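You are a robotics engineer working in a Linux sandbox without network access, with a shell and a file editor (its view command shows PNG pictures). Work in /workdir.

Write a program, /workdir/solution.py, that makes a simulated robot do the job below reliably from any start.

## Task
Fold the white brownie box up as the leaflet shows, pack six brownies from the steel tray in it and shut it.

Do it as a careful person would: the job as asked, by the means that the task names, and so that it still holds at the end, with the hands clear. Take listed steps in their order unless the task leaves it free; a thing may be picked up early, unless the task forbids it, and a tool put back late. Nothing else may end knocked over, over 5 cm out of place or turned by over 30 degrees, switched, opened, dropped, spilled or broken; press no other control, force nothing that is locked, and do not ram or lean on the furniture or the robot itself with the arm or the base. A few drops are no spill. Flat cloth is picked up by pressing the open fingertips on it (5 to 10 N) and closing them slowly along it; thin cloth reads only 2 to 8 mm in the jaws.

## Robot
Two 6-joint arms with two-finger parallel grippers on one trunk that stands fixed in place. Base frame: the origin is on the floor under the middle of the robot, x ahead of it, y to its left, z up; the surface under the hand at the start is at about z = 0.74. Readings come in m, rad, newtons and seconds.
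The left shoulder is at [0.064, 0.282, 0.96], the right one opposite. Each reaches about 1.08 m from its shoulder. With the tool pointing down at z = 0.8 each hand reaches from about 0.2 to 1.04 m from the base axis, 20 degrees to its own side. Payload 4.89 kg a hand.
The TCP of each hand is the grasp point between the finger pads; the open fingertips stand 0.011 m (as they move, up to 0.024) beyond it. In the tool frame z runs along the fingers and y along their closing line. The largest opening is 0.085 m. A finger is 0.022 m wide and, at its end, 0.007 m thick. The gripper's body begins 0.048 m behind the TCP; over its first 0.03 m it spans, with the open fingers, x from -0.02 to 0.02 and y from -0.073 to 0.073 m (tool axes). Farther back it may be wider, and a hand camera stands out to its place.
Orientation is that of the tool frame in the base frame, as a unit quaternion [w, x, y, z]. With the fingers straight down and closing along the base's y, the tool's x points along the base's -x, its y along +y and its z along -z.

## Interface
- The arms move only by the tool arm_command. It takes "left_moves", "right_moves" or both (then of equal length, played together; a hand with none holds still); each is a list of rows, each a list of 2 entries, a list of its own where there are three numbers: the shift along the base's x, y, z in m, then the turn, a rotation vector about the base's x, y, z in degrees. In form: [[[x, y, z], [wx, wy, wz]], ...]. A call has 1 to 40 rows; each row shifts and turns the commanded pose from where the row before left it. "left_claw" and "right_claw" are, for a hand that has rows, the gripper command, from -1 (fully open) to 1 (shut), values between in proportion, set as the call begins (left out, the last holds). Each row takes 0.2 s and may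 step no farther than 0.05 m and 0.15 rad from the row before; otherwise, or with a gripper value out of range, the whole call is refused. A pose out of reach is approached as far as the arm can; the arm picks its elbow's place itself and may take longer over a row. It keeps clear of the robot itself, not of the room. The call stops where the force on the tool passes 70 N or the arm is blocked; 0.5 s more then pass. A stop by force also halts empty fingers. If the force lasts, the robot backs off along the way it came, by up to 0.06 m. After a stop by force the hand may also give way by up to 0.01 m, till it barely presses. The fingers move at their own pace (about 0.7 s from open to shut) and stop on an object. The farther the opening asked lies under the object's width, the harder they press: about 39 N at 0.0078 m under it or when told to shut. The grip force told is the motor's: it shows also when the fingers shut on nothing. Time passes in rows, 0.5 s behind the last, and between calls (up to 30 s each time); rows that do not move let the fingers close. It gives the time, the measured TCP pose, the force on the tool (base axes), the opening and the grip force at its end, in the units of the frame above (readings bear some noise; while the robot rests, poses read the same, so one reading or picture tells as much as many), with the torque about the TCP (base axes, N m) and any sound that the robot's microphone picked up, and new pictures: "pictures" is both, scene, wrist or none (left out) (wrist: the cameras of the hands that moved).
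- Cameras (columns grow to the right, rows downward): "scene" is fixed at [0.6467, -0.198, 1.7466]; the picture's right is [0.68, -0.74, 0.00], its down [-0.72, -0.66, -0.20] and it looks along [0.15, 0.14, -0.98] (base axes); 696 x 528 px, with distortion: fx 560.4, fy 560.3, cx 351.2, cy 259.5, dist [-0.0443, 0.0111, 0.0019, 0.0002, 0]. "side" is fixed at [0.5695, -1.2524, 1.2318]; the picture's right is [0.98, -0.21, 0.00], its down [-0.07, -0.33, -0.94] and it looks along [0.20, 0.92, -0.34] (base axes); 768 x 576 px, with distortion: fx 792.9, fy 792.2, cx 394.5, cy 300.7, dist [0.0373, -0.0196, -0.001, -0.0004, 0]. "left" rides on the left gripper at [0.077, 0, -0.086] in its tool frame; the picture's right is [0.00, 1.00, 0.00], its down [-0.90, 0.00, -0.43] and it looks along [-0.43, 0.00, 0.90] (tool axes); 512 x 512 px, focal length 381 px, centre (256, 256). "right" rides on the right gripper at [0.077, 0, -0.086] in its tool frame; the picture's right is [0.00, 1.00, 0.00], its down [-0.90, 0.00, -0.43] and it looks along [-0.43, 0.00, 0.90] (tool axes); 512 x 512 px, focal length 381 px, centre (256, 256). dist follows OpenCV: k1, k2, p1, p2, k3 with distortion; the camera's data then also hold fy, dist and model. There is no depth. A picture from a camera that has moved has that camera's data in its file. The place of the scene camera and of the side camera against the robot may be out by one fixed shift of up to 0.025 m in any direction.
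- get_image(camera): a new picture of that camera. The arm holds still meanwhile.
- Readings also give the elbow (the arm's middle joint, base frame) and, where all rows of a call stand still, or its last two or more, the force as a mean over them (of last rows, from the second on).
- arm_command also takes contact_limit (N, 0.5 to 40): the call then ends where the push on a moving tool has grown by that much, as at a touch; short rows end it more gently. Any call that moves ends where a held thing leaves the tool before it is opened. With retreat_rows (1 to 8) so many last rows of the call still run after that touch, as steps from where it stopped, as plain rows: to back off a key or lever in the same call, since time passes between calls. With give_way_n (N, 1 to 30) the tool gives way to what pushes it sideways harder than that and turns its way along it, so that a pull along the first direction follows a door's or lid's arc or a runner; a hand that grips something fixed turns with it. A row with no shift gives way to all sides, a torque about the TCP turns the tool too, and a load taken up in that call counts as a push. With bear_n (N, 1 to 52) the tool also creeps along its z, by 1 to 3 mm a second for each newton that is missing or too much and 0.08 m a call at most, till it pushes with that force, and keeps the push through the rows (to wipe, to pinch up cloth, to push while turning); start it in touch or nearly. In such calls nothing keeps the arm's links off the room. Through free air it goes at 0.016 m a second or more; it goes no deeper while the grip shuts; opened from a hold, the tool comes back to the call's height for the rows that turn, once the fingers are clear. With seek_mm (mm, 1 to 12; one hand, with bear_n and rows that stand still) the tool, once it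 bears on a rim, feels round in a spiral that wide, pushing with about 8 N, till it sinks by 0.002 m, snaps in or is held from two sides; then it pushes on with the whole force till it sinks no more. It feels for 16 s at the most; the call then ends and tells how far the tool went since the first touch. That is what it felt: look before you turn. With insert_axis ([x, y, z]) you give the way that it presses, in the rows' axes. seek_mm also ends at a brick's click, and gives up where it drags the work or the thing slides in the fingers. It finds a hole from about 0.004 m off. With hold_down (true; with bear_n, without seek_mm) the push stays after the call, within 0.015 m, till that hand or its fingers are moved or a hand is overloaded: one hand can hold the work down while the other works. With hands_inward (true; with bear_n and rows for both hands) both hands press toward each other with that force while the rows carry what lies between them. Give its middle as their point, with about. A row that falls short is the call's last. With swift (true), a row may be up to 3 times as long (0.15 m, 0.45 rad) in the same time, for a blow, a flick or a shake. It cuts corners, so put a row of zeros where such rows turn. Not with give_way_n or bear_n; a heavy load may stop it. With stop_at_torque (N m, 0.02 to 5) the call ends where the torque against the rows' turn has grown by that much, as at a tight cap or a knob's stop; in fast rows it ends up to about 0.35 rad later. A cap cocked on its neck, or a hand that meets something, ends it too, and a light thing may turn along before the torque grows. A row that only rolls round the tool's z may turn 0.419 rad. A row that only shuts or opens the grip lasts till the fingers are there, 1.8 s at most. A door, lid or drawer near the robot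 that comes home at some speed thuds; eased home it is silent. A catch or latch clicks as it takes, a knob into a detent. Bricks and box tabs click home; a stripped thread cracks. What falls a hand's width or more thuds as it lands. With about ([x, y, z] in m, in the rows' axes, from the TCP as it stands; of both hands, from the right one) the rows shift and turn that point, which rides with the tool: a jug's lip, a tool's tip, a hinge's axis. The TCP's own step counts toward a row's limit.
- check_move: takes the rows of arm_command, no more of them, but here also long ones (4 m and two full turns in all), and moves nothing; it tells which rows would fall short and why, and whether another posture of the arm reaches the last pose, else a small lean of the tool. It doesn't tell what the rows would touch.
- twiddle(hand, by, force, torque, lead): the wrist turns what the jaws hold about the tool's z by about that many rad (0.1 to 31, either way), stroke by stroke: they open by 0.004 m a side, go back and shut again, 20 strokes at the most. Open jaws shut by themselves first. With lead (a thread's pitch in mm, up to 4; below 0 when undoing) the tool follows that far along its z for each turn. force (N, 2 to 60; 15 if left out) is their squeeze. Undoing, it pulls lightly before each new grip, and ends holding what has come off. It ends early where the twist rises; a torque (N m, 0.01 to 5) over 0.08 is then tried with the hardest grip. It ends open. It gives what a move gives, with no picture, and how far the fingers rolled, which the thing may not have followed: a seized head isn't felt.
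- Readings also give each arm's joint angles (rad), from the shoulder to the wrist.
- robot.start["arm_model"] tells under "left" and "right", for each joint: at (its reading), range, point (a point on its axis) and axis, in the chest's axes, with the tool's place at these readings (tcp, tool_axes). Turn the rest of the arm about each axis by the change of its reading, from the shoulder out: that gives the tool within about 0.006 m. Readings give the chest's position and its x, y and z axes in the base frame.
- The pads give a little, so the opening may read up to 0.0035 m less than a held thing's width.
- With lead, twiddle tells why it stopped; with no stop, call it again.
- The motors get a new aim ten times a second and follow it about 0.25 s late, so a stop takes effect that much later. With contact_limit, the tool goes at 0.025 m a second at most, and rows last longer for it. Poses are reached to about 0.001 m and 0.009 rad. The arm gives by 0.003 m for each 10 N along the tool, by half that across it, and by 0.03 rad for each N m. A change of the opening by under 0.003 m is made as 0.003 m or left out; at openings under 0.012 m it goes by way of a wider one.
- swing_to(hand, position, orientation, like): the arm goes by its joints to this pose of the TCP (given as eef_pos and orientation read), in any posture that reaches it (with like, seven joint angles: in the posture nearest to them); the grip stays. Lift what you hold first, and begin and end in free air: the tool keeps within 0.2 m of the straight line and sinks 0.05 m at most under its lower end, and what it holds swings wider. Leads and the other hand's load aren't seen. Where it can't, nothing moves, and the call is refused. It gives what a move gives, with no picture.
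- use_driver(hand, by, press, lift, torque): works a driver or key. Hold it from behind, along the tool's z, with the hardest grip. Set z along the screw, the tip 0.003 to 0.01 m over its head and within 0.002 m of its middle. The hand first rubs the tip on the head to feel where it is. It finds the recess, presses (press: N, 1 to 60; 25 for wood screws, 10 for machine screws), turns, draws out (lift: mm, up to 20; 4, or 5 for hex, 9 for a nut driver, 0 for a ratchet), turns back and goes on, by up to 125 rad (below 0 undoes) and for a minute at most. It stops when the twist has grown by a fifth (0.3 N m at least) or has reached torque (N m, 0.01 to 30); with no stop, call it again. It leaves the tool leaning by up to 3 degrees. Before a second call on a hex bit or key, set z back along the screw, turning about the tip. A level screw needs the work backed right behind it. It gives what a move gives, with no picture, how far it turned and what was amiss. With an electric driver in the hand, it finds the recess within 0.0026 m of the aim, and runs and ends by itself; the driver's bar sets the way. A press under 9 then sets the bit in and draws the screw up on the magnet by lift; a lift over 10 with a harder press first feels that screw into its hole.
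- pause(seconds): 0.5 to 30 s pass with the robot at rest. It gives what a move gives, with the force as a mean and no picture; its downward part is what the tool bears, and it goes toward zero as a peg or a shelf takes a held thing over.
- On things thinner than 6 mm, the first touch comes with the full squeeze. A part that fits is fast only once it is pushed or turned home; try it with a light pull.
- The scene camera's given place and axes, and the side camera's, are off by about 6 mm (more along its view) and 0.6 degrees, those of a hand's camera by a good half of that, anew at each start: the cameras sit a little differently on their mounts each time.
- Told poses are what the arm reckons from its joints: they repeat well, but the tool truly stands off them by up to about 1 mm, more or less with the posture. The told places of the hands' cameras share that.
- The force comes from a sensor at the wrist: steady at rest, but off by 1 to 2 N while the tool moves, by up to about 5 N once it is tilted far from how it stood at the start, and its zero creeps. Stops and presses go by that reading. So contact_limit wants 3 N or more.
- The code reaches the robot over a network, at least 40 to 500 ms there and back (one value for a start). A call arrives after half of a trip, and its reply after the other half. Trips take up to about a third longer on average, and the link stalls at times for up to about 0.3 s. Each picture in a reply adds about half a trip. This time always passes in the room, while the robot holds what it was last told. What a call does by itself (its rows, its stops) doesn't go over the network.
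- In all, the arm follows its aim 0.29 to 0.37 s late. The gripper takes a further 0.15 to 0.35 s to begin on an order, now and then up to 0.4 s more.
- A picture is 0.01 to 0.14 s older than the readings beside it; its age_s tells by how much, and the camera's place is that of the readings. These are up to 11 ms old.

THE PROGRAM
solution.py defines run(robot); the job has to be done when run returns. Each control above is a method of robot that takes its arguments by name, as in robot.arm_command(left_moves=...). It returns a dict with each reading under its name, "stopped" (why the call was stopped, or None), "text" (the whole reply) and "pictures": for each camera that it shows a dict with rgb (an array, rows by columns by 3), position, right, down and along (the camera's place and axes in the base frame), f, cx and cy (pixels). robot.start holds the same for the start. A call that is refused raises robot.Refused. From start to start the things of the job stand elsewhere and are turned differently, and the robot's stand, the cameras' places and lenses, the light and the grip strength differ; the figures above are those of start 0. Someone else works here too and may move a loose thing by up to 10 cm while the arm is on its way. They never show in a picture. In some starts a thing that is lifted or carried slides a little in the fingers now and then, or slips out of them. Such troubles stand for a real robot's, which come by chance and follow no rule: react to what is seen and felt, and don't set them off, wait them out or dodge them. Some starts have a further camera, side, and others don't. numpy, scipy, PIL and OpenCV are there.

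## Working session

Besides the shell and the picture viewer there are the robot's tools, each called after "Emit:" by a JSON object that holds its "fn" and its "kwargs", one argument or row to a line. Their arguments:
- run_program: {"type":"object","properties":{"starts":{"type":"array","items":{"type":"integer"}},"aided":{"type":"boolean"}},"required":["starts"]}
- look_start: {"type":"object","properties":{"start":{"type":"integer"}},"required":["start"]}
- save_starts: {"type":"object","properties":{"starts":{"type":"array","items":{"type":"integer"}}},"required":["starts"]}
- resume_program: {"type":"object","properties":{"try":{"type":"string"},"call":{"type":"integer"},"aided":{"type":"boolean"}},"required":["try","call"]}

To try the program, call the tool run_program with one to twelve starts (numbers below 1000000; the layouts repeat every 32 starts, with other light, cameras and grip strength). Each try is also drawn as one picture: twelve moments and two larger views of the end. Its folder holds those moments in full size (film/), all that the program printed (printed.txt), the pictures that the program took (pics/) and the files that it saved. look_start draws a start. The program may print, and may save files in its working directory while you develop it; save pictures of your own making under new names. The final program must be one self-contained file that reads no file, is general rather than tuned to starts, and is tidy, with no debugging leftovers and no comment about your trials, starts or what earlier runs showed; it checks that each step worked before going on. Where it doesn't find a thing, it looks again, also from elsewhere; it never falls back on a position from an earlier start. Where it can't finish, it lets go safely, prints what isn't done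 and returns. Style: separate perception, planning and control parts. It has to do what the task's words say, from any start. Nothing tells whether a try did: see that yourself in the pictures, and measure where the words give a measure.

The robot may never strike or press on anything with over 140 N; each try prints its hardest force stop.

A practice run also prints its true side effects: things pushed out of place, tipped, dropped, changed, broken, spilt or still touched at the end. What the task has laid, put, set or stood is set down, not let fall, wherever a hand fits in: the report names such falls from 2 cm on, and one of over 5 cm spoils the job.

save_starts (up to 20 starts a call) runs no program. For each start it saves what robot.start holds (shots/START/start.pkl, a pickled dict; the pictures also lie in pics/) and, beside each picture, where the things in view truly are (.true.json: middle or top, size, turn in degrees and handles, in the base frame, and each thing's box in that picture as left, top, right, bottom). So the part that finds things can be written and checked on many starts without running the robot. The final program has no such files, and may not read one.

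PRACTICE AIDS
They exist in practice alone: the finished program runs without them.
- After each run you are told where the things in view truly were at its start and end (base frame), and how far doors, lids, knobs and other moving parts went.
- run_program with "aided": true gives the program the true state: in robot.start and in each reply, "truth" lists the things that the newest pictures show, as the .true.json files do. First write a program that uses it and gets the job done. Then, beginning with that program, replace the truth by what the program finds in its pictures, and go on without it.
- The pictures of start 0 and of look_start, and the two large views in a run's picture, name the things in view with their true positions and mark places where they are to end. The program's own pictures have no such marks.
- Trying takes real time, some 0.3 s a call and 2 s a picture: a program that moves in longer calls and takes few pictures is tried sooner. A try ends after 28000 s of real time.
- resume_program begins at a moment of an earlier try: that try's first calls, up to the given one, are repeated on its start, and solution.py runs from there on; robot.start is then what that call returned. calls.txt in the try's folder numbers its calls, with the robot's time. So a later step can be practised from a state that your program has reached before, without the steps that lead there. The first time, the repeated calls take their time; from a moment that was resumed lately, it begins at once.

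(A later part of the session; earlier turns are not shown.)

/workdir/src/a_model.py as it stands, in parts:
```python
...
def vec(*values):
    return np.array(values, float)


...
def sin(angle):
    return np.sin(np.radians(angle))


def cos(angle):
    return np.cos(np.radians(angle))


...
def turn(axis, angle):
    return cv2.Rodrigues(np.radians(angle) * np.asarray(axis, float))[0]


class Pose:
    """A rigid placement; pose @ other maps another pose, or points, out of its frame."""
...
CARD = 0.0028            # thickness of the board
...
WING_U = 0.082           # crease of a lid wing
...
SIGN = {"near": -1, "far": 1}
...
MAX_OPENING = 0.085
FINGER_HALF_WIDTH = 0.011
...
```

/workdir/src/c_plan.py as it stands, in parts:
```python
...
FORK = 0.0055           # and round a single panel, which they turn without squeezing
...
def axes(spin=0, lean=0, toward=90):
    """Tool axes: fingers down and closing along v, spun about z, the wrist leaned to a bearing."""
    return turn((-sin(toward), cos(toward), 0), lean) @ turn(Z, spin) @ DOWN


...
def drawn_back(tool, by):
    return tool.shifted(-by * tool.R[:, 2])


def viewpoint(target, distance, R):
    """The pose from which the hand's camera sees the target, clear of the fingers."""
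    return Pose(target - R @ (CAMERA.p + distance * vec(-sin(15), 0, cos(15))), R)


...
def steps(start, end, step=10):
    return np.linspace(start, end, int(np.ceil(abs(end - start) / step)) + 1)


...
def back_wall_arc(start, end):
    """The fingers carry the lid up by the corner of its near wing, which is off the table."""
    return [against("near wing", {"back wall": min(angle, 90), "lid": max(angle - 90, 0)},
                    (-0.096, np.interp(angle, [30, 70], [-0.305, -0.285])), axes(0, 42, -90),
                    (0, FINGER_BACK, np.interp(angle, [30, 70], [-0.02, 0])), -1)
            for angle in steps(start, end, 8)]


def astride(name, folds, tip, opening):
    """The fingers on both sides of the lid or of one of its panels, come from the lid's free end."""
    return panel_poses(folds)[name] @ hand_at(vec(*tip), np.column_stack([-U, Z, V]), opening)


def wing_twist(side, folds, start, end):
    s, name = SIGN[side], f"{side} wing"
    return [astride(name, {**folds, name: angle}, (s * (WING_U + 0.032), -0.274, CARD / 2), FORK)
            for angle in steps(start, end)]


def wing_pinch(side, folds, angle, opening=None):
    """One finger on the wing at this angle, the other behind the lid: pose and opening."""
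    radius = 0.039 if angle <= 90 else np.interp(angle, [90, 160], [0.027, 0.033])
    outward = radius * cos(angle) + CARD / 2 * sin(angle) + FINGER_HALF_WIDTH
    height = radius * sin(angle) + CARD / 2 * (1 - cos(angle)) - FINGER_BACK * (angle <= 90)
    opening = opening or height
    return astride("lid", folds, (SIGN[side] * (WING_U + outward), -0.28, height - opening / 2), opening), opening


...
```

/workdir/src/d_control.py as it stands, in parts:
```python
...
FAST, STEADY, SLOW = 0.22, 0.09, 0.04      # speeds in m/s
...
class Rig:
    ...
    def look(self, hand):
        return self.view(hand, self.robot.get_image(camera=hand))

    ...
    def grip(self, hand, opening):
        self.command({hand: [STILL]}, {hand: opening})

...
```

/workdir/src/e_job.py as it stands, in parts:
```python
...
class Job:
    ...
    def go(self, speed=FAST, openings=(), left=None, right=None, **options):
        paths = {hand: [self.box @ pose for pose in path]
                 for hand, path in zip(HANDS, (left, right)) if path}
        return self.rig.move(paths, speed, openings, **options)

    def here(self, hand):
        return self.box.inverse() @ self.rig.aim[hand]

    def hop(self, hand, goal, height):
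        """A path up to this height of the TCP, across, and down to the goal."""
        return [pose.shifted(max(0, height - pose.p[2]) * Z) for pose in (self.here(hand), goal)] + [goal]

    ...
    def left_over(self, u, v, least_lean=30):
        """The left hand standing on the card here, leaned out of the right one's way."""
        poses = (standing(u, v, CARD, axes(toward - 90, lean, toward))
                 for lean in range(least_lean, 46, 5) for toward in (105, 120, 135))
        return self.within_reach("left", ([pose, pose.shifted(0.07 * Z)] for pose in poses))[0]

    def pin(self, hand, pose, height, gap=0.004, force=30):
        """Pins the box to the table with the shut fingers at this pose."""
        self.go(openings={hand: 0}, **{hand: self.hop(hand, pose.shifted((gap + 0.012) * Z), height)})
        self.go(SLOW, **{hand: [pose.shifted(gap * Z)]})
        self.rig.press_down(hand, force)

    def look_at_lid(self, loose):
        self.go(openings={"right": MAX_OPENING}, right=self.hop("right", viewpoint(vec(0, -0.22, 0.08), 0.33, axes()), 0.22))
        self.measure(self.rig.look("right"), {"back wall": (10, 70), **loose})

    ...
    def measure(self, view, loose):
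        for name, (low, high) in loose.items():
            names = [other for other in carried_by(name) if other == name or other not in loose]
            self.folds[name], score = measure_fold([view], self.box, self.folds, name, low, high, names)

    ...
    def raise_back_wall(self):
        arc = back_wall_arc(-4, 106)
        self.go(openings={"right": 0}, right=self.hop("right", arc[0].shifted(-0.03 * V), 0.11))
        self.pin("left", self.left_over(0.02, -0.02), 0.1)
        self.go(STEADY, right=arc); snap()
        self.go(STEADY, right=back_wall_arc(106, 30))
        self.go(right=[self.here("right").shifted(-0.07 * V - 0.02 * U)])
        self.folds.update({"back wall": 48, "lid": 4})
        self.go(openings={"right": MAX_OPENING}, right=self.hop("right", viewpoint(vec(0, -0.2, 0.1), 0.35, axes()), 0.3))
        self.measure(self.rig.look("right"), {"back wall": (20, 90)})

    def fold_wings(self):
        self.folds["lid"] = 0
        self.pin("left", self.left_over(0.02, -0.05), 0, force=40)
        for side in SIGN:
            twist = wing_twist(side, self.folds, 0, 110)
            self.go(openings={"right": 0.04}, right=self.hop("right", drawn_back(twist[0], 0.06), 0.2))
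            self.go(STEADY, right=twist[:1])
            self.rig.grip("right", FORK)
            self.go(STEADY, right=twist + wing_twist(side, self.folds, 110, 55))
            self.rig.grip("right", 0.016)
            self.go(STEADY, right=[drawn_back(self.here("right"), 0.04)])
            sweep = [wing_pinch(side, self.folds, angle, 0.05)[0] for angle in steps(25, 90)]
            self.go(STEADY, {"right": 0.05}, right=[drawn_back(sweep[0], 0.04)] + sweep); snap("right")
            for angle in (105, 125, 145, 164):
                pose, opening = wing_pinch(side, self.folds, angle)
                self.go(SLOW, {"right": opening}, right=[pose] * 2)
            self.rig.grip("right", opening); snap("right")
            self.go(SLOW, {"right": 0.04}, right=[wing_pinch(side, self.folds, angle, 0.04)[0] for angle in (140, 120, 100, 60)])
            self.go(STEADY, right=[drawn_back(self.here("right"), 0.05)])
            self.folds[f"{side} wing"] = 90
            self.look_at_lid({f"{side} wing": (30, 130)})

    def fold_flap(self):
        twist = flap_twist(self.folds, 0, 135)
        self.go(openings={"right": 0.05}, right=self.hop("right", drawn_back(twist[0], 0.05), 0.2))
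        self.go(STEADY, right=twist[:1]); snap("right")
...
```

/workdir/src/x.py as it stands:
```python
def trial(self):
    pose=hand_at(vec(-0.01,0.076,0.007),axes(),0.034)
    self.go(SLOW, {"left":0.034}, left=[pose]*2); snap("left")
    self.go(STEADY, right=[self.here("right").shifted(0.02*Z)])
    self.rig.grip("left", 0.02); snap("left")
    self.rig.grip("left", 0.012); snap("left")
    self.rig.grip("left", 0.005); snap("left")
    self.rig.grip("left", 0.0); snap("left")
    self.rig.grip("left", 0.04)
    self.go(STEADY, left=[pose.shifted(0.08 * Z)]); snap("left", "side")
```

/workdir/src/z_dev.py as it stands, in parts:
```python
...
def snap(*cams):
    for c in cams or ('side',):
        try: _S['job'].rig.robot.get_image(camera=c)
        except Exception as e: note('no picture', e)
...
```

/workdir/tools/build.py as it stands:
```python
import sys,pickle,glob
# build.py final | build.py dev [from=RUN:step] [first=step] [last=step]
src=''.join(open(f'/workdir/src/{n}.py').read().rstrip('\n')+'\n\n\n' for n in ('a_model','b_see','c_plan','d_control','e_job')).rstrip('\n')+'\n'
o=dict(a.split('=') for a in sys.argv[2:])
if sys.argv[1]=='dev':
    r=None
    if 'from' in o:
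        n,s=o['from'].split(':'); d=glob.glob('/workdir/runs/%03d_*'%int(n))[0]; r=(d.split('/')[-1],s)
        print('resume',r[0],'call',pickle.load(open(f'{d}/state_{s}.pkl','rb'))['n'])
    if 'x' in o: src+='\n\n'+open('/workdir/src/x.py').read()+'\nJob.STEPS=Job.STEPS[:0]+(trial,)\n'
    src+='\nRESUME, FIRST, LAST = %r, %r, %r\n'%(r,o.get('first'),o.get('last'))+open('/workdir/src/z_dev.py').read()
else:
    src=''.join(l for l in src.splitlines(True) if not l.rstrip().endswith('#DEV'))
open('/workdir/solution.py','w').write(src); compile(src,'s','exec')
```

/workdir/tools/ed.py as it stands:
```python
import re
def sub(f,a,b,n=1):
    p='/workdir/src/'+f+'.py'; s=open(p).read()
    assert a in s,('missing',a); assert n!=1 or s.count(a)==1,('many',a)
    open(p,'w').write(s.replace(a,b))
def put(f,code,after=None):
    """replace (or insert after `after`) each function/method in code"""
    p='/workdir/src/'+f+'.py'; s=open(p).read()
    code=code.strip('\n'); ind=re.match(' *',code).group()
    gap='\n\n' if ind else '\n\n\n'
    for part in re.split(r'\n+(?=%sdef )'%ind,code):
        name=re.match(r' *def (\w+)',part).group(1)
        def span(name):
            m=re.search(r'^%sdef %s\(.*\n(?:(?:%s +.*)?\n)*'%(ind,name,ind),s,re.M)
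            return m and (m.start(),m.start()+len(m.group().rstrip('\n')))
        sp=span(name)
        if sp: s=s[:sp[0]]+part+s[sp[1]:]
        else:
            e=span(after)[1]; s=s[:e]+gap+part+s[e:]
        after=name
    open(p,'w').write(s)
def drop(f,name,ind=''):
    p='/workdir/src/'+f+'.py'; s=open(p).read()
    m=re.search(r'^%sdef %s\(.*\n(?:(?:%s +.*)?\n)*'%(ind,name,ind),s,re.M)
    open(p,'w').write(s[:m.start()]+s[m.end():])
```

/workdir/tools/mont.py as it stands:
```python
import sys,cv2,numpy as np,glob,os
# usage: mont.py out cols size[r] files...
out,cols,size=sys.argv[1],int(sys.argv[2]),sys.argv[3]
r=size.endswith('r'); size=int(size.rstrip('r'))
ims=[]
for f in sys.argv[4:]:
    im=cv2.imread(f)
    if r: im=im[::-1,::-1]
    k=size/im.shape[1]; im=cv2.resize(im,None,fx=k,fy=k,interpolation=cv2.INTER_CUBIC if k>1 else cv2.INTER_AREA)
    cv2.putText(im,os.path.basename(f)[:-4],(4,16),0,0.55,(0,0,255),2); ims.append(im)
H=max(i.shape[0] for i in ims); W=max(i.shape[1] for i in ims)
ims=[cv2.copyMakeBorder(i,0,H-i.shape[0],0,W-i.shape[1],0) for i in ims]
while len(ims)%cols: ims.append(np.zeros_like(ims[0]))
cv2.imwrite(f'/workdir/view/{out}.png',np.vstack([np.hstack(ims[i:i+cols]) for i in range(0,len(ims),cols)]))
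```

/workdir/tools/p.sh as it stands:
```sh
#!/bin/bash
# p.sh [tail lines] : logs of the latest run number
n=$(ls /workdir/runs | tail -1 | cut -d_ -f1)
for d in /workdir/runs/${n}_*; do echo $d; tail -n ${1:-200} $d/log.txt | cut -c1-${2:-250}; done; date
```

Emit:
{"fn": "resume_program", "kwargs": {
  "try": "029_start19",
  "call": 143,
  "aided": true
}}

```text
start 19: the program ran to its end; ended at 346 s after 50 calls; force stops 0; side effects: brownie box is still touched; picture: runs/030_start19/film.png
truly, at the start (base frame, m): white brownie box middle [0.846, -0.151, 0.741], turned 146.0 degrees; brownie middle [0.712, 0.121, 0.753], turned -87.0 degrees; white brownie box inside top [0.845, -0.152, 0.743], turned 146.0 degrees; brownie middle [0.709, 0.181, 0.753], turned -90.0 degrees; brownie middle [0.844, 0.188, 0.753], turned -87.0 degrees; brownie middle [0.776, 0.185, 0.753], turned -84.0 degrees; brownie middle [0.78, 0.125, 0.753], turned -90.0 degrees; brownie middle [0.848, 0.128, 0.753], turned -84.0 degrees; white brownie box right lid wing middle [0.629, -0.288, 0.741], turned to 0.0 degrees (shut 90.0, open 0.0); white brownie box right back ear middle [0.687, -0.185, 0.741], turned to 0.0 degrees (shut 90.0, open 0.0); white brownie box lid middle [0.717, -0.342, 0.741], turned to 0.0 degrees (shut 90.0, open 0.0); white brownie box lid flap middle [0.656, -0.432, 0.741], turned to 0.0 degrees (shut 90.0, open 0.0); steel tray middle [0.778, 0.155, 0.745], turned -87.0 degrees; white brownie box back wall middle [0.78, -0.249, 0.741], turned to -0.0 degrees (shut 90.0, open 0.0); white brownie box right side middle [0.752, -0.087, 0.741], turned to 0.0 degrees (shut 90.0, open 0.0); white brownie box left lid wing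 middle [0.8, -0.403, 0.741], turned to 0.0 degrees (shut 90.0, open 0.0)
truly, at the end (base frame, m): white brownie box middle [0.641, -0.182, 0.741], turned 180.0 degrees; brownie middle [0.712, 0.121, 0.753], turned -87.0 degrees; white brownie box inside top [0.641, -0.183, 0.743], turned 180.0 degrees; brownie middle [0.709, 0.181, 0.753], turned -90.0 degrees; brownie middle [0.844, 0.188, 0.753], turned -87.0 degrees; brownie middle [0.776, 0.185, 0.753], turned -84.0 degrees; brownie middle [0.78, 0.125, 0.753], turned -90.0 degrees; brownie middle [0.848, 0.128, 0.753], turned -84.0 degrees; white brownie box left side middle [0.728, -0.182, 0.768], turned to 89.7 degrees (shut 90.0, open 0.0); white brownie box left back ear middle [0.698, -0.273, 0.768], turned to 85.5 degrees (shut 90.0, open 0.0); white brownie box back wall middle [0.64, -0.295, 0.757], turned to 35.3 degrees (shut 90.0, open 0.0); white brownie box right back ear middle [0.583, -0.272, 0.768], turned to 85.5 degrees (shut 90.0, open 0.0); white brownie box inner wall middle [0.642, -0.097, 0.768], turned to 84.5 degrees (shut 90.0, open 0.0); white brownie box right side middle [0.555, -0.181, 0.768], turned to 89.7 degrees (shut 90.0, open 0.0); white brownie box front wall middle [0.642, -0.09, 0.768], turned to 89.5 degrees (shut 90.0, open 0.0); white brownie box wall top middle [0.642, -0.093, 0.794], turned to 94.7 degrees (shut 90.0, open 0.0)
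truly, parts that move: white brownie box right lid wing turns from 90 (shut) to 0 (open) degrees: 0 at the start, 0 to 79.1 on the way, 49.4 at the end; white brownie box right back ear turns from 90 (shut) to 0 (open) degrees: 0 at the start, 0 to 118.4 on the way, 85.5 at the end; white brownie box lid turns from 90 (shut) to 0 (open) degrees: 0 at the start, -43 to 0.1 on the way, -43 at the end; white brownie box lid flap turns from 90 (shut) to 0 (open) degrees: 0 at the start, -2.1 to 5.9 on the way, 1.1 at the end; white brownie box back wall turns from 90 (shut) to 0 (open) degrees: -0 at the start, -0 to 91.5 on the way, 35.3 at the end; white brownie box right side turns from 90 (shut) to 0 (open) degrees: 0 at the start, 0 to 90.3 on the way, 89.7 at the end; white brownie box left lid wing turns from 90 (shut) to 0 (open) degrees: 0 at the start, 0 to 0 on the way, 0 at the end; white brownie box wall top turns from 90 (shut) to 0 (open) degrees: 94.9 at the start, 94.7 to 94.9 on the way, 94.7 at the end
```

```bash
cd /workdir && tools/p.sh; ls runs/030*/pics | grep png | tr '\n' ' '
```

```text
/workdir/runs/030_start19
== fold_wings after call 143 real 43
#144 258s pin L(16 -38 25.9) F(-0 -1 -0) w0.0 B(0 -25 0 y0 t0) nbe=85 bw=31 ns=90 fbe=85 fs=90 fw=90 nfe=90 wt=95 iw=84 ffe=90
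#145 259s pin L(16 -39 31.2) F(-0 -2 -2) w0.0
#146 260s pin L(16 -38 23.8) F(-9 4 37) w0.0 B(0 -26 0 y0 t0)
#147 264s fold_wings R(-113 -323 133.7) F(2 1 -2) w40.4 B(1 -26 0 y0 t0)
#148 266s fold_wings R(-113 -272 106.6) F(4 -6 2) w40.4
#149 267s fold_wings R(-113 -272 105.8) F(2 -3 0) w5.2 g1 nlw=4 bw=37
#150 275s fold_wings R(-100 -257 127.5) F(3 1 -3) w5.2 g2 B(1 -26 0 y1 t0) nlw=52 bw=35
#151 276s fold_wings R(-100 -257 127.3) F(2 1 -2) w16.0 nlw=49
#152 277s fold_wings R(-100 -291 148.0) F(1 1 -2) w16.0 bw=33
#153 282s fold_wings l:F(2 -1 38) R(-96 -274 107.0) F(-6 -4 0) w50.1 B(4 -27 0 y3 t0) nlw=69
#155 283s fold_wings R(-89 -269 117.5) F(-6 -0 -3) w28.9 B(4 -28 0 y4 t0) bw=35
#156 284s fold_wings R(-78 -271 117.2) F(-6 -3 0) w26.0 B(5 -29 0 y6 t0) nlw=74
#157 286s fold_wings R(-69 -272 115.1) F(-7 -4 1) w21.2 B(4 -29 0 y8 t0) nlw=78
#158 287s fold_wings R(-63 -275 111.6) F(-6 -4 1) w12.0 B(4 -29 0 y9 t0) bw=33
#159 288s fold_wings R(-63 -275 111.6) F(-6 -4 1) w12.0
#161 291s fold_wings R(-114 -274 106.2) F(2 1 -1) w40.0 nlw=49
#162 292s fold_wings R(-114 -317 131.0) F(1 1 -2) w40.0
#163 295s look_at_lid R(-9 -220 312.6) F(-0 0 1) w85.2
   fold back wall 42 (0.10)
   fold near wing 104 (0.09)
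#165 299s fold_wings R(115 -289 181.7) F(1 1 -1) w40.4 lf=-2
#166 300s fold_wings R(114 -243 140.6) F(1 1 -1) w40.4 bw=31
#167 302s fold_wings R(114 -244 141.3) F(1 1 -2) w4.8
#168 309s fold_wings R(101 -226 159.6) F(0 1 -1) w4.4
#169 311s fold_wings R(101 -226 160.2) F(1 1 -1) w15.6 B(4 -29 0 y8 t0)
#170 312s fold_wings R(100 -255 186.8) F(2 1 -1) w15.6
#171 316s fold_wings l:F(-14 9 42) R(100 -255 149.5) F(18 -18 6) w52.8 g8 B(-2 -25 0 y4 t0) nbe=109 lf=6 bw=91 fbe=109
#173 318s fold_wings R(95 -255 165.3) F(20 -32 16) w31.6 g8 B(-3 -23 0 y3 t0) nbe=117 lf=-1 fbe=117
#174 319s fold_wings l:F(-17 14 42) R(85 -255 164.4) F(22 -30 16) w29.6 g8 B(-3 -20 0 y1 t0)
#175 320s fold_wings R(76 -258 161.7) F(20 -31 16) w22.7 g7 B(-3 -16 0 y-1 t0)
#176 322s fold_wings R(69 -261 159.1) F(18 -32 16) w14.0 g6 B(-3 -14 0 y-3 t0)
#177 323s fold_wings R(68 -261 158.3) F(15 -33 17) w14.0 g6
#179 326s fold_wings l:F(-5 12 38) R(114 -248 144.3) F(1 0 -1) w40.0 B(-1 -14 0 y-2 t0) nbe=86 bw=35 fbe=86
#180 327s fold_wings R(115 -284 178.4) F(1 1 -1) w40.0 B(0 -15 0 y-2 t0)
#181 329s look_at_lid R(-8 -220 313.3) F(-0 0 1) w85.2
   fold back wall 37 (0.11)
   fold far wing 128 (0.19)
== fold_flap after call 182 real 168
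#183 333s fold_flap R(-0 -346 190.7) F(1 1 -1) w50.4
#184 334s fold_flap R(1 -306 161.5) F(1 0 -1) w50.4 B(0 -16 0 y-2 t0)
#186 336s fold_flap R(0 -306 161.9) F(1 1 -2) w6.4
#187 340s fold_flap l:F(-4 7 40) R(1 -274 80.7) F(-1 0 2) w6.4 lid=-43 lf=1
#190 343s fold_flap R(-0 -282 160.9) F(-1 0 1) w6.4
#191 344s fold_flap R(-0 -283 160.8) F(-1 0 1) w30.4
#192 346s fold_flap R(-0 -280 211.2) F(-1 0 1) w30.4 B(0 -17 0 y-1 t0)
== end after call 193
real 196 {'nlw': 49, 'nbe': 86, 'lid': -43, 'lf': 1, 'bw': 35, 'ns': 90, 'flw': 0, 'fbe': 86, 'fs': 90, 'fw': 90, 'nfe': 90, 'wt': 95, 'iw': 84, 'ffe': 90}
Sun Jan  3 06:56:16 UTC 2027
180_right.png 193_right.png 199_right.png 203_right.png 213_right.png 219_right.png 223_right.png 227_right.png 230_right.png 231_side.png 235_side.png 
```

```bash
cd /workdir && cat > /tmp/e.py <<'E'
exec(open('/workdir/tools/ed.py').read())
sub('e_job','''        self.folds["lid"] = 0
        self.pin("left", self.left_over(0.02, -0.05), 0, force=40)
''','')
sub('e_job','self.left_over(0.02, -0.02), 0.1)','self.left_over(0.02, -0.035), 0.1, force=38)')
sub('e_job','''        self.go(STEADY, right=arc); snap()
        self.go(STEADY, right=back_wall_arc(106, 30))
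''','''        self.go(STEADY, right=arc + back_wall_arc(104, 24))
''')
sub('e_job','back_wall_arc(-4, 106)','back_wall_arc(-4, 104)')
sub('e_job','''        self.folds.update({"back wall": 48, "lid": 4})
        self.go(openings={"right": MAX_OPENING}, right=self.hop("right", viewpoint(vec(0, -0.2, 0.1), 0.35, axes()), 0.3))
        self.measure(self.rig.look("right"), {"back wall": (20, 90)})
''','''        self.look_at_lid({})
''')
E
python3 /tmp/e.py;  python3 tools/build.py dev from=28:raise_back_wall last=fold_wings
```

```text
resume 028_start19 call 133
```

Emit:
{"fn": "resume_program", "kwargs": {
  "try": "028_start19",
  "call": 133,
  "aided": true
}}

```text
start 19: the program ran to its end; ended at 325 s after 45 calls; force stops 0; side effects: brownie box is still touched; picture: runs/031_start19/film.png
truly, at the start (base frame, m): white brownie box middle [0.846, -0.151, 0.741], turned 146.0 degrees; brownie middle [0.712, 0.121, 0.753], turned -87.0 degrees; white brownie box inside top [0.845, -0.152, 0.743], turned 146.0 degrees; brownie middle [0.709, 0.181, 0.753], turned -90.0 degrees; brownie middle [0.844, 0.188, 0.753], turned -87.0 degrees; brownie middle [0.776, 0.185, 0.753], turned -84.0 degrees; brownie middle [0.78, 0.125, 0.753], turned -90.0 degrees; brownie middle [0.848, 0.128, 0.753], turned -84.0 degrees; white brownie box right lid wing middle [0.629, -0.288, 0.741], turned to 0.0 degrees (shut 90.0, open 0.0); white brownie box right back ear middle [0.687, -0.185, 0.741], turned to 0.0 degrees (shut 90.0, open 0.0); white brownie box lid middle [0.717, -0.342, 0.741], turned to 0.0 degrees (shut 90.0, open 0.0); white brownie box lid flap middle [0.656, -0.432, 0.741], turned to 0.0 degrees (shut 90.0, open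 0.0); steel tray middle [0.778, 0.155, 0.745], turned -87.0 degrees; white brownie box back wall middle [0.78, -0.249, 0.741], turned to -0.0 degrees (shut 90.0, open 0.0); white brownie box right side middle [0.752, -0.087, 0.741], turned to 0.0 degrees (shut 90.0, open 0.0); white brownie box left lid wing middle [0.8, -0.403, 0.741], turned to 0.0 degrees (shut 90.0, open 0.0)
truly, at the end (base frame, m): white brownie box middle [0.645, -0.165, 0.741], turned 175.0 degrees; brownie middle [0.712, 0.121, 0.753], turned -87.0 degrees; white brownie box inside top [0.645, -0.166, 0.743], turned 175.0 degrees; brownie middle [0.709, 0.181, 0.753], turned -90.0 degrees; brownie middle [0.844, 0.188, 0.753], turned -87.0 degrees; brownie middle [0.776, 0.185, 0.753], turned -84.0 degrees; brownie middle [0.78, 0.125, 0.753], turned -90.0 degrees; brownie middle [0.848, 0.128, 0.753], turned -84.0 degrees; white brownie box left side middle [0.731, -0.172, 0.768], turned to 89.7 degrees (shut 90.0, open 0.0); white brownie box left back ear middle [0.695, -0.26, 0.768], turned to 84.1 degrees (shut 90.0, open 0.0); white brownie box back wall middle [0.636, -0.28, 0.753], turned to 26.6 degrees (shut 90.0, open 0.0); white brownie box right back ear middle [0.581, -0.251, 0.768], turned to 84.2 degrees (shut 90.0, open 0.0); white brownie box right side middle [0.559, -0.158, 0.768], turned to 89.7 degrees (shut 90.0, open 0.0); white brownie box inner wall middle [0.652, -0.08, 0.768], turned to 84.5 degrees (shut 90.0, open 0.0); white brownie box front wall middle [0.652, -0.073, 0.768], turned to 89.5 degrees (shut 90.0, open 0.0); white brownie box wall top middle [0.652, -0.077, 0.794], turned to 94.7 degrees (shut 90.0, open 0.0)
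truly, parts that move: white brownie box right lid wing turns from 90 (shut) to 0 (open) degrees: 0 at the start, 0 to 93.9 on the way, 51.2 at the end; white brownie box right back ear turns from 90 (shut) to 0 (open) degrees: 0 at the start, 0 to 87.9 on the way, 84.2 at the end; white brownie box lid turns from 90 (shut) to 0 (open) degrees: 0 at the start, -2.6 to 0.1 on the way, -2.6 at the end; white brownie box lid flap turns from 90 (shut) to 0 (open) degrees: 0 at the start, -11.6 to 0.1 on the way, -11.4 at the end; white brownie box back wall turns from 90 (shut) to 0 (open) degrees: -0 at the start, -0.1 to 62.8 on the way, 26.6 at the end; white brownie box right side turns from 90 (shut) to 0 (open) degrees: 0 at the start, 0 to 90.3 on the way, 89.7 at the end; white brownie box left lid wing turns from 90 (shut) to 0 (open) degrees: 0 at the start, 0 to 2.4 on the way, 1.4 at the end; white brownie box wall top turns from 90 (shut) to 0 (open) degrees: 94.9 at the start, 94.7 to 94.9 on the way, 94.7 at the end
```

```bash
cd /workdir && tools/p.sh; ls runs/031*/pics | grep png | tr '\n' ' '
```

```text
/workdir/runs/031_start19
== raise_back_wall after call 133 real 0
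#134 235s raise_back_wall R(-96 -347 -22.7) F(1 0 -1) w0.0 B(0 1 1 y0 t0) nbe=84 ns=90 fbe=84 fs=90 fw=90 nfe=90 wt=95 iw=84 ffe=90
#135 237s pin L(17 -23 42.6) F(-0 -2 -1) w0.0
#136 238s pin L(17 -23 30.9) F(-0 -2 -1) w0.0
#137 240s pin L(18 -23 23.9) F(-10 3 34) w0.0 B(1 1 0 y0 t0)
#138 250s raise_back_wall R(-96 -189 189.0) F(1 0 -1) w0.0 B(1 0 0 y0 t0) nbe=88 bw=63 fbe=88
#139 252s raise_back_wall R(-96 -300 79.6) F(1 1 -1) w0.0 nbe=84 bw=28 fbe=84
#140 254s raise_back_wall l:F(-6 5 37) R(-116 -370 79.8) F(1 1 -1) w0.0
#141 256s look_at_lid R(-8 -219 313.3) F(0 1 0) w85.2 B(2 0 0 y0 t0)
   fold back wall 29 (0.54)
== fold_wings after call 142 real 39
#143 260s fold_wings R(-114 -325 130.6) F(2 1 -2) w40.4
#144 262s fold_wings R(-114 -273 101.5) F(2 1 -1) w40.4
#145 263s fold_wings R(-114 -272 101.6) F(2 0 -1) w4.8
#146 271s fold_wings l:F(-2 -2 38) R(-100 -260 124.2) F(4 1 -2) w5.6 g2 nlw=49
#147 272s fold_wings R(-101 -260 124.7) F(2 1 -2) w16.0
#148 273s fold_wings R(-100 -294 143.9) F(1 1 -2) w16.0
#149 277s fold_wings R(-95 -274 104.3) F(-1 0 -2) w50.1 nlw=81
#151 279s fold_wings R(-89 -270 115.7) F(-5 -0 -2) w29.3 g2 B(3 -1 0 y1 t0) nlw=91
#152 280s fold_wings l:F(3 -2 36) R(-79 -273 115.0) F(-8 -6 2) w26.0 g2 B(3 -1 0 y2 t0)
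#153 282s fold_wings R(-70 -275 112.8) F(-9 -6 2) w19.2 B(4 -1 0 y4 t0) nlw=93
#154 284s fold_wings R(-63 -277 108.8) F(-7 -5 0) w11.6 B(3 -1 0 y6 t0) bw=26
#155 284s fold_wings R(-63 -277 108.9) F(-6 -4 1) w11.6 B(4 -1 0 y6 t0)
#157 287s fold_wings R(-113 -276 103.0) F(2 1 -2) w39.6 B(3 -1 0 y6 t0) nlw=51 bw=28
#158 289s fold_wings R(-113 -319 127.8) F(2 1 -2) w39.6
#159 292s look_at_lid R(-9 -220 312.8) F(-0 0 0) w85.2
   fold back wall 43 (0.19)
   fold near wing 86 (0.25)
#161 295s fold_wings R(114 -286 183.9) F(1 1 -0) w40.0
#162 296s fold_wings R(114 -242 143.4) F(2 0 -1) w40.0
#163 298s fold_wings R(113 -242 143.3) F(1 1 -1) w5.6
#164 306s fold_wings R(100 -224 162.0) F(1 1 -1) w5.6
#165 307s fold_wings R(100 -225 161.7) F(1 1 -1) w15.6
#166 308s fold_wings R(101 -254 189.3) F(1 1 -1) w15.6
#167 312s fold_wings l:F(-6 1 38) R(95 -243 146.4) F(7 0 -0) w50.1 B(1 -1 0 y2 t0) bw=36
#169 314s fold_wings R(89 -237 157.7) F(9 -2 0) w29.3 g1 B(1 -1 0 y0 t0) nbe=86 lf=-6 bw=43 fbe=86
#170 315s fold_wings R(80 -239 157.7) F(11 -5 3) w26.4 g1 B(2 -1 0 y-2 t0)
#171 316s fold_wings R(71 -241 156.5) F(11 -6 4) w20.8 B(3 0 0 y-4 t0) lf=-10 bw=45 flw=2
#172 318s fold_wings R(64 -245 152.2) F(9 -5 2) w12.0 g1 B(4 0 0 y-6 t0) lid=-3 lf=-12
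#173 319s fold_wings R(63 -245 152.1) F(8 -5 3) w12.0 g1
#175 322s fold_wings R(114 -245 145.9) F(1 0 -1) w40.4 bw=38
#176 323s fold_wings R(115 -281 180.2) F(2 1 -1) w40.0 nbe=84 bw=27 fbe=84
#177 325s look_at_lid R(-8 -220 313.8) F(0 -0 0) w85.2
   fold back wall 15 (0.15)
   fold far wing 57 (0.35)
== end after call 178
real 165 {'nlw': 51, 'nbe': 84, 'lid': -3, 'lf': -11, 'bw': 27, 'ns': 90, 'flw': 1, 'fbe': 84, 'fs': 90, 'fw': 90, 'nfe': 90, 'wt': 95, 'iw': 84, 'ffe': 90}
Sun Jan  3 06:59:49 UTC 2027
178_right.png 188_right.png 194_right.png 198_right.png 208_right.png 214_right.png 218_right.png 
```

```bash
cd /workdir && python3 tools/mont.py a 2 480 runs/031*/pics/{188,194}_right.png
```

```text
(no output)
```

View /workdir/view/a.png

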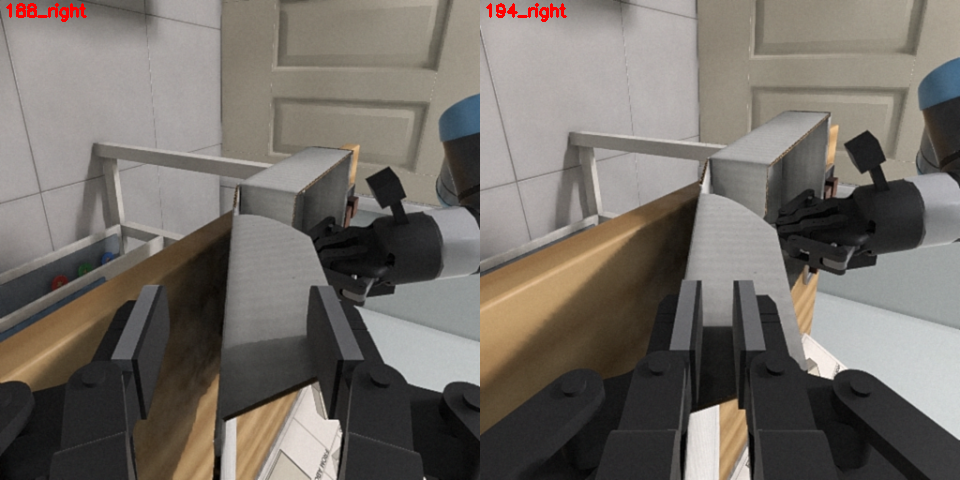

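```bash
cd /workdir && cat > /tmp/e.py <<'E'
exec(open('/workdir/tools/ed.py').read())
put('c_plan','''
def wing_cradle(side, wall, angle):
    """The edges of the fingers on the outsides of lid and wing, at this angle: pose and opening."""
    s, radius = SIGN[side], 0.035
    opening = 2 * radius * cos(angle / 2) + CARD * sin(angle / 2)
    depth = radius * sin(angle / 2) - CARD / 2 * cos(angle / 2) - FINGER_HALF_WIDTH
    midway = {"back wall": wall, f"{side} wing": 90 + angle / 2}
    pose = astride(f"{side} wing", midway, (s * (WING_U + depth), -0.28, CARD / 2), opening)
    return pose @ Pose(R=turn(Z, 180)), opening
''',after='wing_pinch')
drop('c_plan','wing_pinch')
put('e_job','''
    def fold_wings(self):
        for side in SIGN:
            twist = wing_twist(side, self.folds, 0, 110)
            self.go(openings={"right": 0.04}, right=self.hop("right", drawn_back(twist[0], 0.06), 0.2))
            self.go(STEADY, right=twist[:1])
            self.rig.grip("right", FORK)
            self.go(STEADY, right=twist + wing_twist(side, self.folds, 110, 55))
            self.rig.grip("right", 0.016)
            self.go(STEADY, right=[drawn_back(self.here("right"), 0.09)])
            lift = [wing_cradle(side, wall, 45)[0] for wall in steps(self.folds["back wall"] - 6, 78)]
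            opening = wing_cradle(side, 0, 45)[1]
            self.go(openings={"right": opening}, right=[drawn_back(lift[0], 0.09)])
            self.go(STEADY, right=lift); snap("right")
            for angle in (70, 95, 120, 145, 166):
                pose, opening = wing_cradle(side, 78, angle)
                self.go(SLOW, {"right": opening}, right=[pose] * 2)
            snap("right")
            pose, opening = wing_cradle(side, 78, 120)
            self.go(SLOW, {"right": opening}, right=[pose])
            self.go(STEADY, {"right": 0.058}, right=[wing_cradle(side, wall, 80)[0] for wall in steps(78, 25)])
            self.go(right=[drawn_back(self.here("right"), 0.09)])
            self.folds[f"{side} wing"] = 90
            self.look_at_lid({f"{side} wing": (30, 130)})
''')
E
python3 /tmp/e.py;  python3 tools/build.py dev from=31:fold_wings
```

```text
resume 031_start19 call 142
```

Emit:
{"fn": "resume_program", "kwargs": {
  "try": "031_start19",
  "call": 142,
  "aided": true
}}

```text
start 19: the program ran to its end; ended at 360 s after 51 calls; force stops 0; side effects: brownie box is still touched; picture: runs/032_start19/film.png
truly, at the start (base frame, m): white brownie box middle [0.846, -0.151, 0.741], turned 146.0 degrees; brownie middle [0.712, 0.121, 0.753], turned -87.0 degrees; white brownie box inside top [0.845, -0.152, 0.743], turned 146.0 degrees; brownie middle [0.709, 0.181, 0.753], turned -90.0 degrees; brownie middle [0.844, 0.188, 0.753], turned -87.0 degrees; brownie middle [0.776, 0.185, 0.753], turned -84.0 degrees; brownie middle [0.78, 0.125, 0.753], turned -90.0 degrees; brownie middle [0.848, 0.128, 0.753], turned -84.0 degrees; white brownie box right lid wing middle [0.629, -0.288, 0.741], turned to 0.0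 degrees (shut 90.0, open 0.0); white brownie box right back ear middle [0.687, -0.185, 0.741], turned to 0.0 degrees (shut 90.0, open 0.0); white brownie box lid middle [0.717, -0.342, 0.741], turned to 0.0 degrees (shut 90.0, open 0.0); white brownie box lid flap middle [0.656, -0.432, 0.741], turned to 0.0 degrees (shut 90.0, open 0.0); steel tray middle [0.778, 0.155, 0.745], turned -87.0 degrees; white brownie box back wall middle [0.78, -0.249, 0.741], turned to -0.0 degrees (shut 90.0, open 0.0); white brownie box right side middle [0.752, -0.087, 0.741], turned to 0.0 degrees (shut 90.0, open 0.0); white brownie box left lid wing middle [0.8, -0.403, 0.741], turned to 0.0 degrees (shut 90.0, open 0.0)
truly, at the end (base frame, m): white brownie box middle [0.643, -0.167, 0.741], turned -178.0 degrees; brownie middle [0.712, 0.121, 0.753], turned -87.0 degrees; white brownie box inside top [0.643, -0.168, 0.743], turned -178.0 degrees; brownie middle [0.709, 0.181, 0.753], turned -90.0 degrees; brownie middle [0.844, 0.188, 0.753], turned -87.0 degrees; brownie middle [0.776, 0.185, 0.753], turned -84.0 degrees; brownie middle [0.78, 0.125, 0.753], turned -90.0 degrees; brownie middle [0.848, 0.128, 0.753], turned -84.0 degrees; white brownie box left side middle [0.73, -0.164, 0.768], turned to 89.8 degrees (shut 90.0, open 0.0); white brownie box left back ear middle [0.703, -0.256, 0.768], turned to 84.1 degrees (shut 90.0, open 0.0); white brownie box back wall middle [0.646, -0.283, 0.751], turned to 21.5 degrees (shut 90.0, open 0.0); white brownie box right back ear middle [0.588, -0.259, 0.768], turned to 84.2 degrees (shut 90.0, open 0.0); white brownie box right side middle [0.557, -0.169, 0.768], turned to 89.8 degrees (shut 90.0, open 0.0); white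 brownie box inner wall middle [0.641, -0.082, 0.768], turned to 84.5 degrees (shut 90.0, open 0.0); white brownie box front wall middle [0.641, -0.075, 0.768], turned to 89.5 degrees (shut 90.0, open 0.0); white brownie box wall top middle [0.641, -0.078, 0.794], turned to 94.7 degrees (shut 90.0, open 0.0)
truly, parts that move: white brownie box right lid wing turns from 90 (shut) to 0 (open) degrees: 0 at the start, 0 to 147.5 on the way, 74.6 at the end; white brownie box right back ear turns from 90 (shut) to 0 (open) degrees: 0 at the start, 0 to 88.8 on the way, 84.2 at the end; white brownie box lid turns from 90 (shut) to 0 (open) degrees: 0 at the start, -7.6 to 13.4 on the way, -7.6 at the end; white brownie box lid flap turns from 90 (shut) to 0 (open) degrees: 0 at the start, -9.6 to 5.8 on the way, -9.6 at the end; white brownie box back wall turns from 90 (shut) to 0 (open) degrees: -0 at the start, -0.1 to 76.3 on the way, 21.5 at the end; white brownie box right side turns from 90 (shut) to 0 (open) degrees: 0 at the start, 0 to 90.3 on the way, 89.8 at the end; white brownie box left lid wing turns from 90 (shut) to 0 (open) degrees: 0 at the start, 0 to 54.6 on the way, 54.1 at the end; white brownie box wall top turns from 90 (shut) to 0 (open) degrees: 94.9 at the start, 94.7 to 94.9 on the way, 94.7 at the end
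```

```bash
cd /workdir && tools/p.sh; ls runs/032*/pics | grep png | tr '\n' ' '
```

```text
/workdir/runs/032_start19
== fold_wings after call 142 real 38
#143 260s fold_wings l:F(-4 1 37) R(-113 -325 130.6) F(2 1 -1) w40.4 B(2 0 0 y0 t0) nbe=84 bw=28 ns=90 fbe=84 fs=90 fw=90 nfe=90 wt=95 iw=84 ffe=90
#144 262s fold_wings R(-114 -272 102.6) F(1 0 -1) w40.4
#145 263s fold_wings R(-114 -271 102.9) F(2 1 -1) w4.8
#146 271s fold_wings R(-101 -260 123.9) F(4 1 -2) w5.6 g2 nlw=48
#147 272s fold_wings R(-101 -260 123.8) F(1 1 -2) w16.0
#148 274s fold_wings R(-101 -338 168.2) F(2 2 -2) w16.0
#149 278s fold_wings R(-82 -364 118.2) F(2 1 -2) w65.7
#150 282s fold_wings R(-82 -133 203.3) F(-0 -1 -1) w65.7 B(2 -1 0 y0 t0) nbe=89 lid=8 bw=75 fbe=89
#152 283s fold_wings R(-78 -129 205.1) F(-1 0 -1) w59.5 nlw=56
#153 284s fold_wings l:F(0 -3 37) R(-75 -125 207.0) F(-11 -1 -2) w50.1 g1 B(3 -1 1 y1 t0) nlw=80
#154 286s fold_wings R(-69 -126 209.7) F(-14 -0 1) w38.4 g1 B(4 -2 2 y1 t1) nlw=102 lid=11 bw=73
#155 287s fold_wings l:F(5 -5 40) R(-64 -129 211.3) F(-15 -0 4) w24.1 g2 B(4 -2 3 y1 t2) nlw=123 lid=13 lf=2 bw=69
#156 288s fold_wings R(-62 -134 211.4) F(-15 -2 5) w14.0 g12 B(5 -2 3 y2 t2) nlw=147 lid=6 bw=74
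#158 290s fold_wings R(-69 -126 208.8) F(-10 0 -2) w37.2 B(5 -2 1 y2 t0) nlw=102 lid=9 lf=6
#159 293s fold_wings R(-75 -277 96.6) F(1 1 -2) w58.0 B(5 -2 0 y2 t0) nlw=75 nbe=84 lid=1 lf=1 bw=28 fbe=84
#160 295s fold_wings R(-75 -358 135.0) F(1 1 -2) w58.0
#161 298s look_at_lid R(-8 -221 312.5) F(-1 0 0) w85.2 B(4 -2 0 y2 t0)
   fold back wall 35 (0.23)
   fold near wing 104 (0.06)
#163 302s fold_wings R(115 -309 154.6) F(1 1 -2) w40.0
#164 303s fold_wings l:F(-0 0 39) R(114 -260 119.4) F(1 0 -1) w41.6 B(3 0 0 y3 t0) bw=31
#165 305s fold_wings R(114 -261 119.8) F(1 0 -1) w6.0
#166 312s fold_wings l:F(-1 -4 37) R(98 -248 141.5) F(-6 -3 0) w3.2 g25 B(2 -2 0 y1 t0) nbe=87 lf=-10 bw=50 flw=54 fbe=87
#167 314s fold_wings R(98 -248 140.7) F(2 1 -2) w16.0 bw=40
#168 316s fold_wings R(101 -320 193.4) F(1 1 -2) w16.0 B(2 -2 0 y0 t0) nbe=84 bw=26 fbe=84
#169 320s fold_wings R(81 -349 145.3) F(2 1 -1) w66.0
#170 324s fold_wings R(82 -133 202.5) F(0 0 0) w66.0
#172 325s fold_wings R(77 -129 205.6) F(0 0 0) w59.2
#173 326s fold_wings R(72 -126 208.6) F(0 0 -0) w49.1
#174 327s fold_wings R(66 -126 209.4) F(0 0 0) w37.2
#175 329s fold_wings R(61 -130 210.5) F(0 0 0) w24.1
#176 330s fold_wings R(59 -133 210.0) F(0 0 1) w11.2
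#178 331s fold_wings R(65 -126 209.9) F(-0 0 -0) w37.2
#179 335s fold_wings R(76 -278 96.9) F(2 1 -2) w58.4 lid=-8 bw=22
#180 336s fold_wings R(74 -359 133.8) F(2 1 -2) w58.4
#181 340s look_at_lid R(-8 -220 313.2) F(-0 -0 0) w85.2
   fold back wall 65 (0.30)
   fold far wing 88 (0.14)
== fold_flap after call 182 real 196
#183 342s fold_flap R(0 -226 290.1) F(0 1 -0) w50.4
#184 344s fold_flap R(0 -205 244.2) F(0 0 0) w50.1
#186 345s fold_flap R(-0 -205 244.1) F(0 0 0) w5.6
#187 352s fold_flap R(0 -275 80.7) F(-1 1 2) w5.6
#190 357s fold_flap R(0 -210 219.8) F(-1 1 0) w5.6 B(2 -2 0 y1 t0)
#191 359s fold_flap R(0 -210 219.4) F(-1 1 0) w30.4
#192 360s fold_flap R(0 -189 265.3) F(-1 1 1) w30.4
== end after call 193
real 232 {'nlw': 75, 'nbe': 84, 'lid': -8, 'lf': -10, 'bw': 22, 'ns': 90, 'flw': 54, 'fbe': 84, 'fs': 90, 'fw': 90, 'nfe': 90, 'wt': 95, 'iw': 84, 'ffe': 90}
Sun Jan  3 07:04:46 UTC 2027
179_right.png 190_right.png 196_right.png 202_right.png 212_right.png 219_right.png 224_right.png 227_right.png 231_right.png 232_side.png 236_side.png 
```

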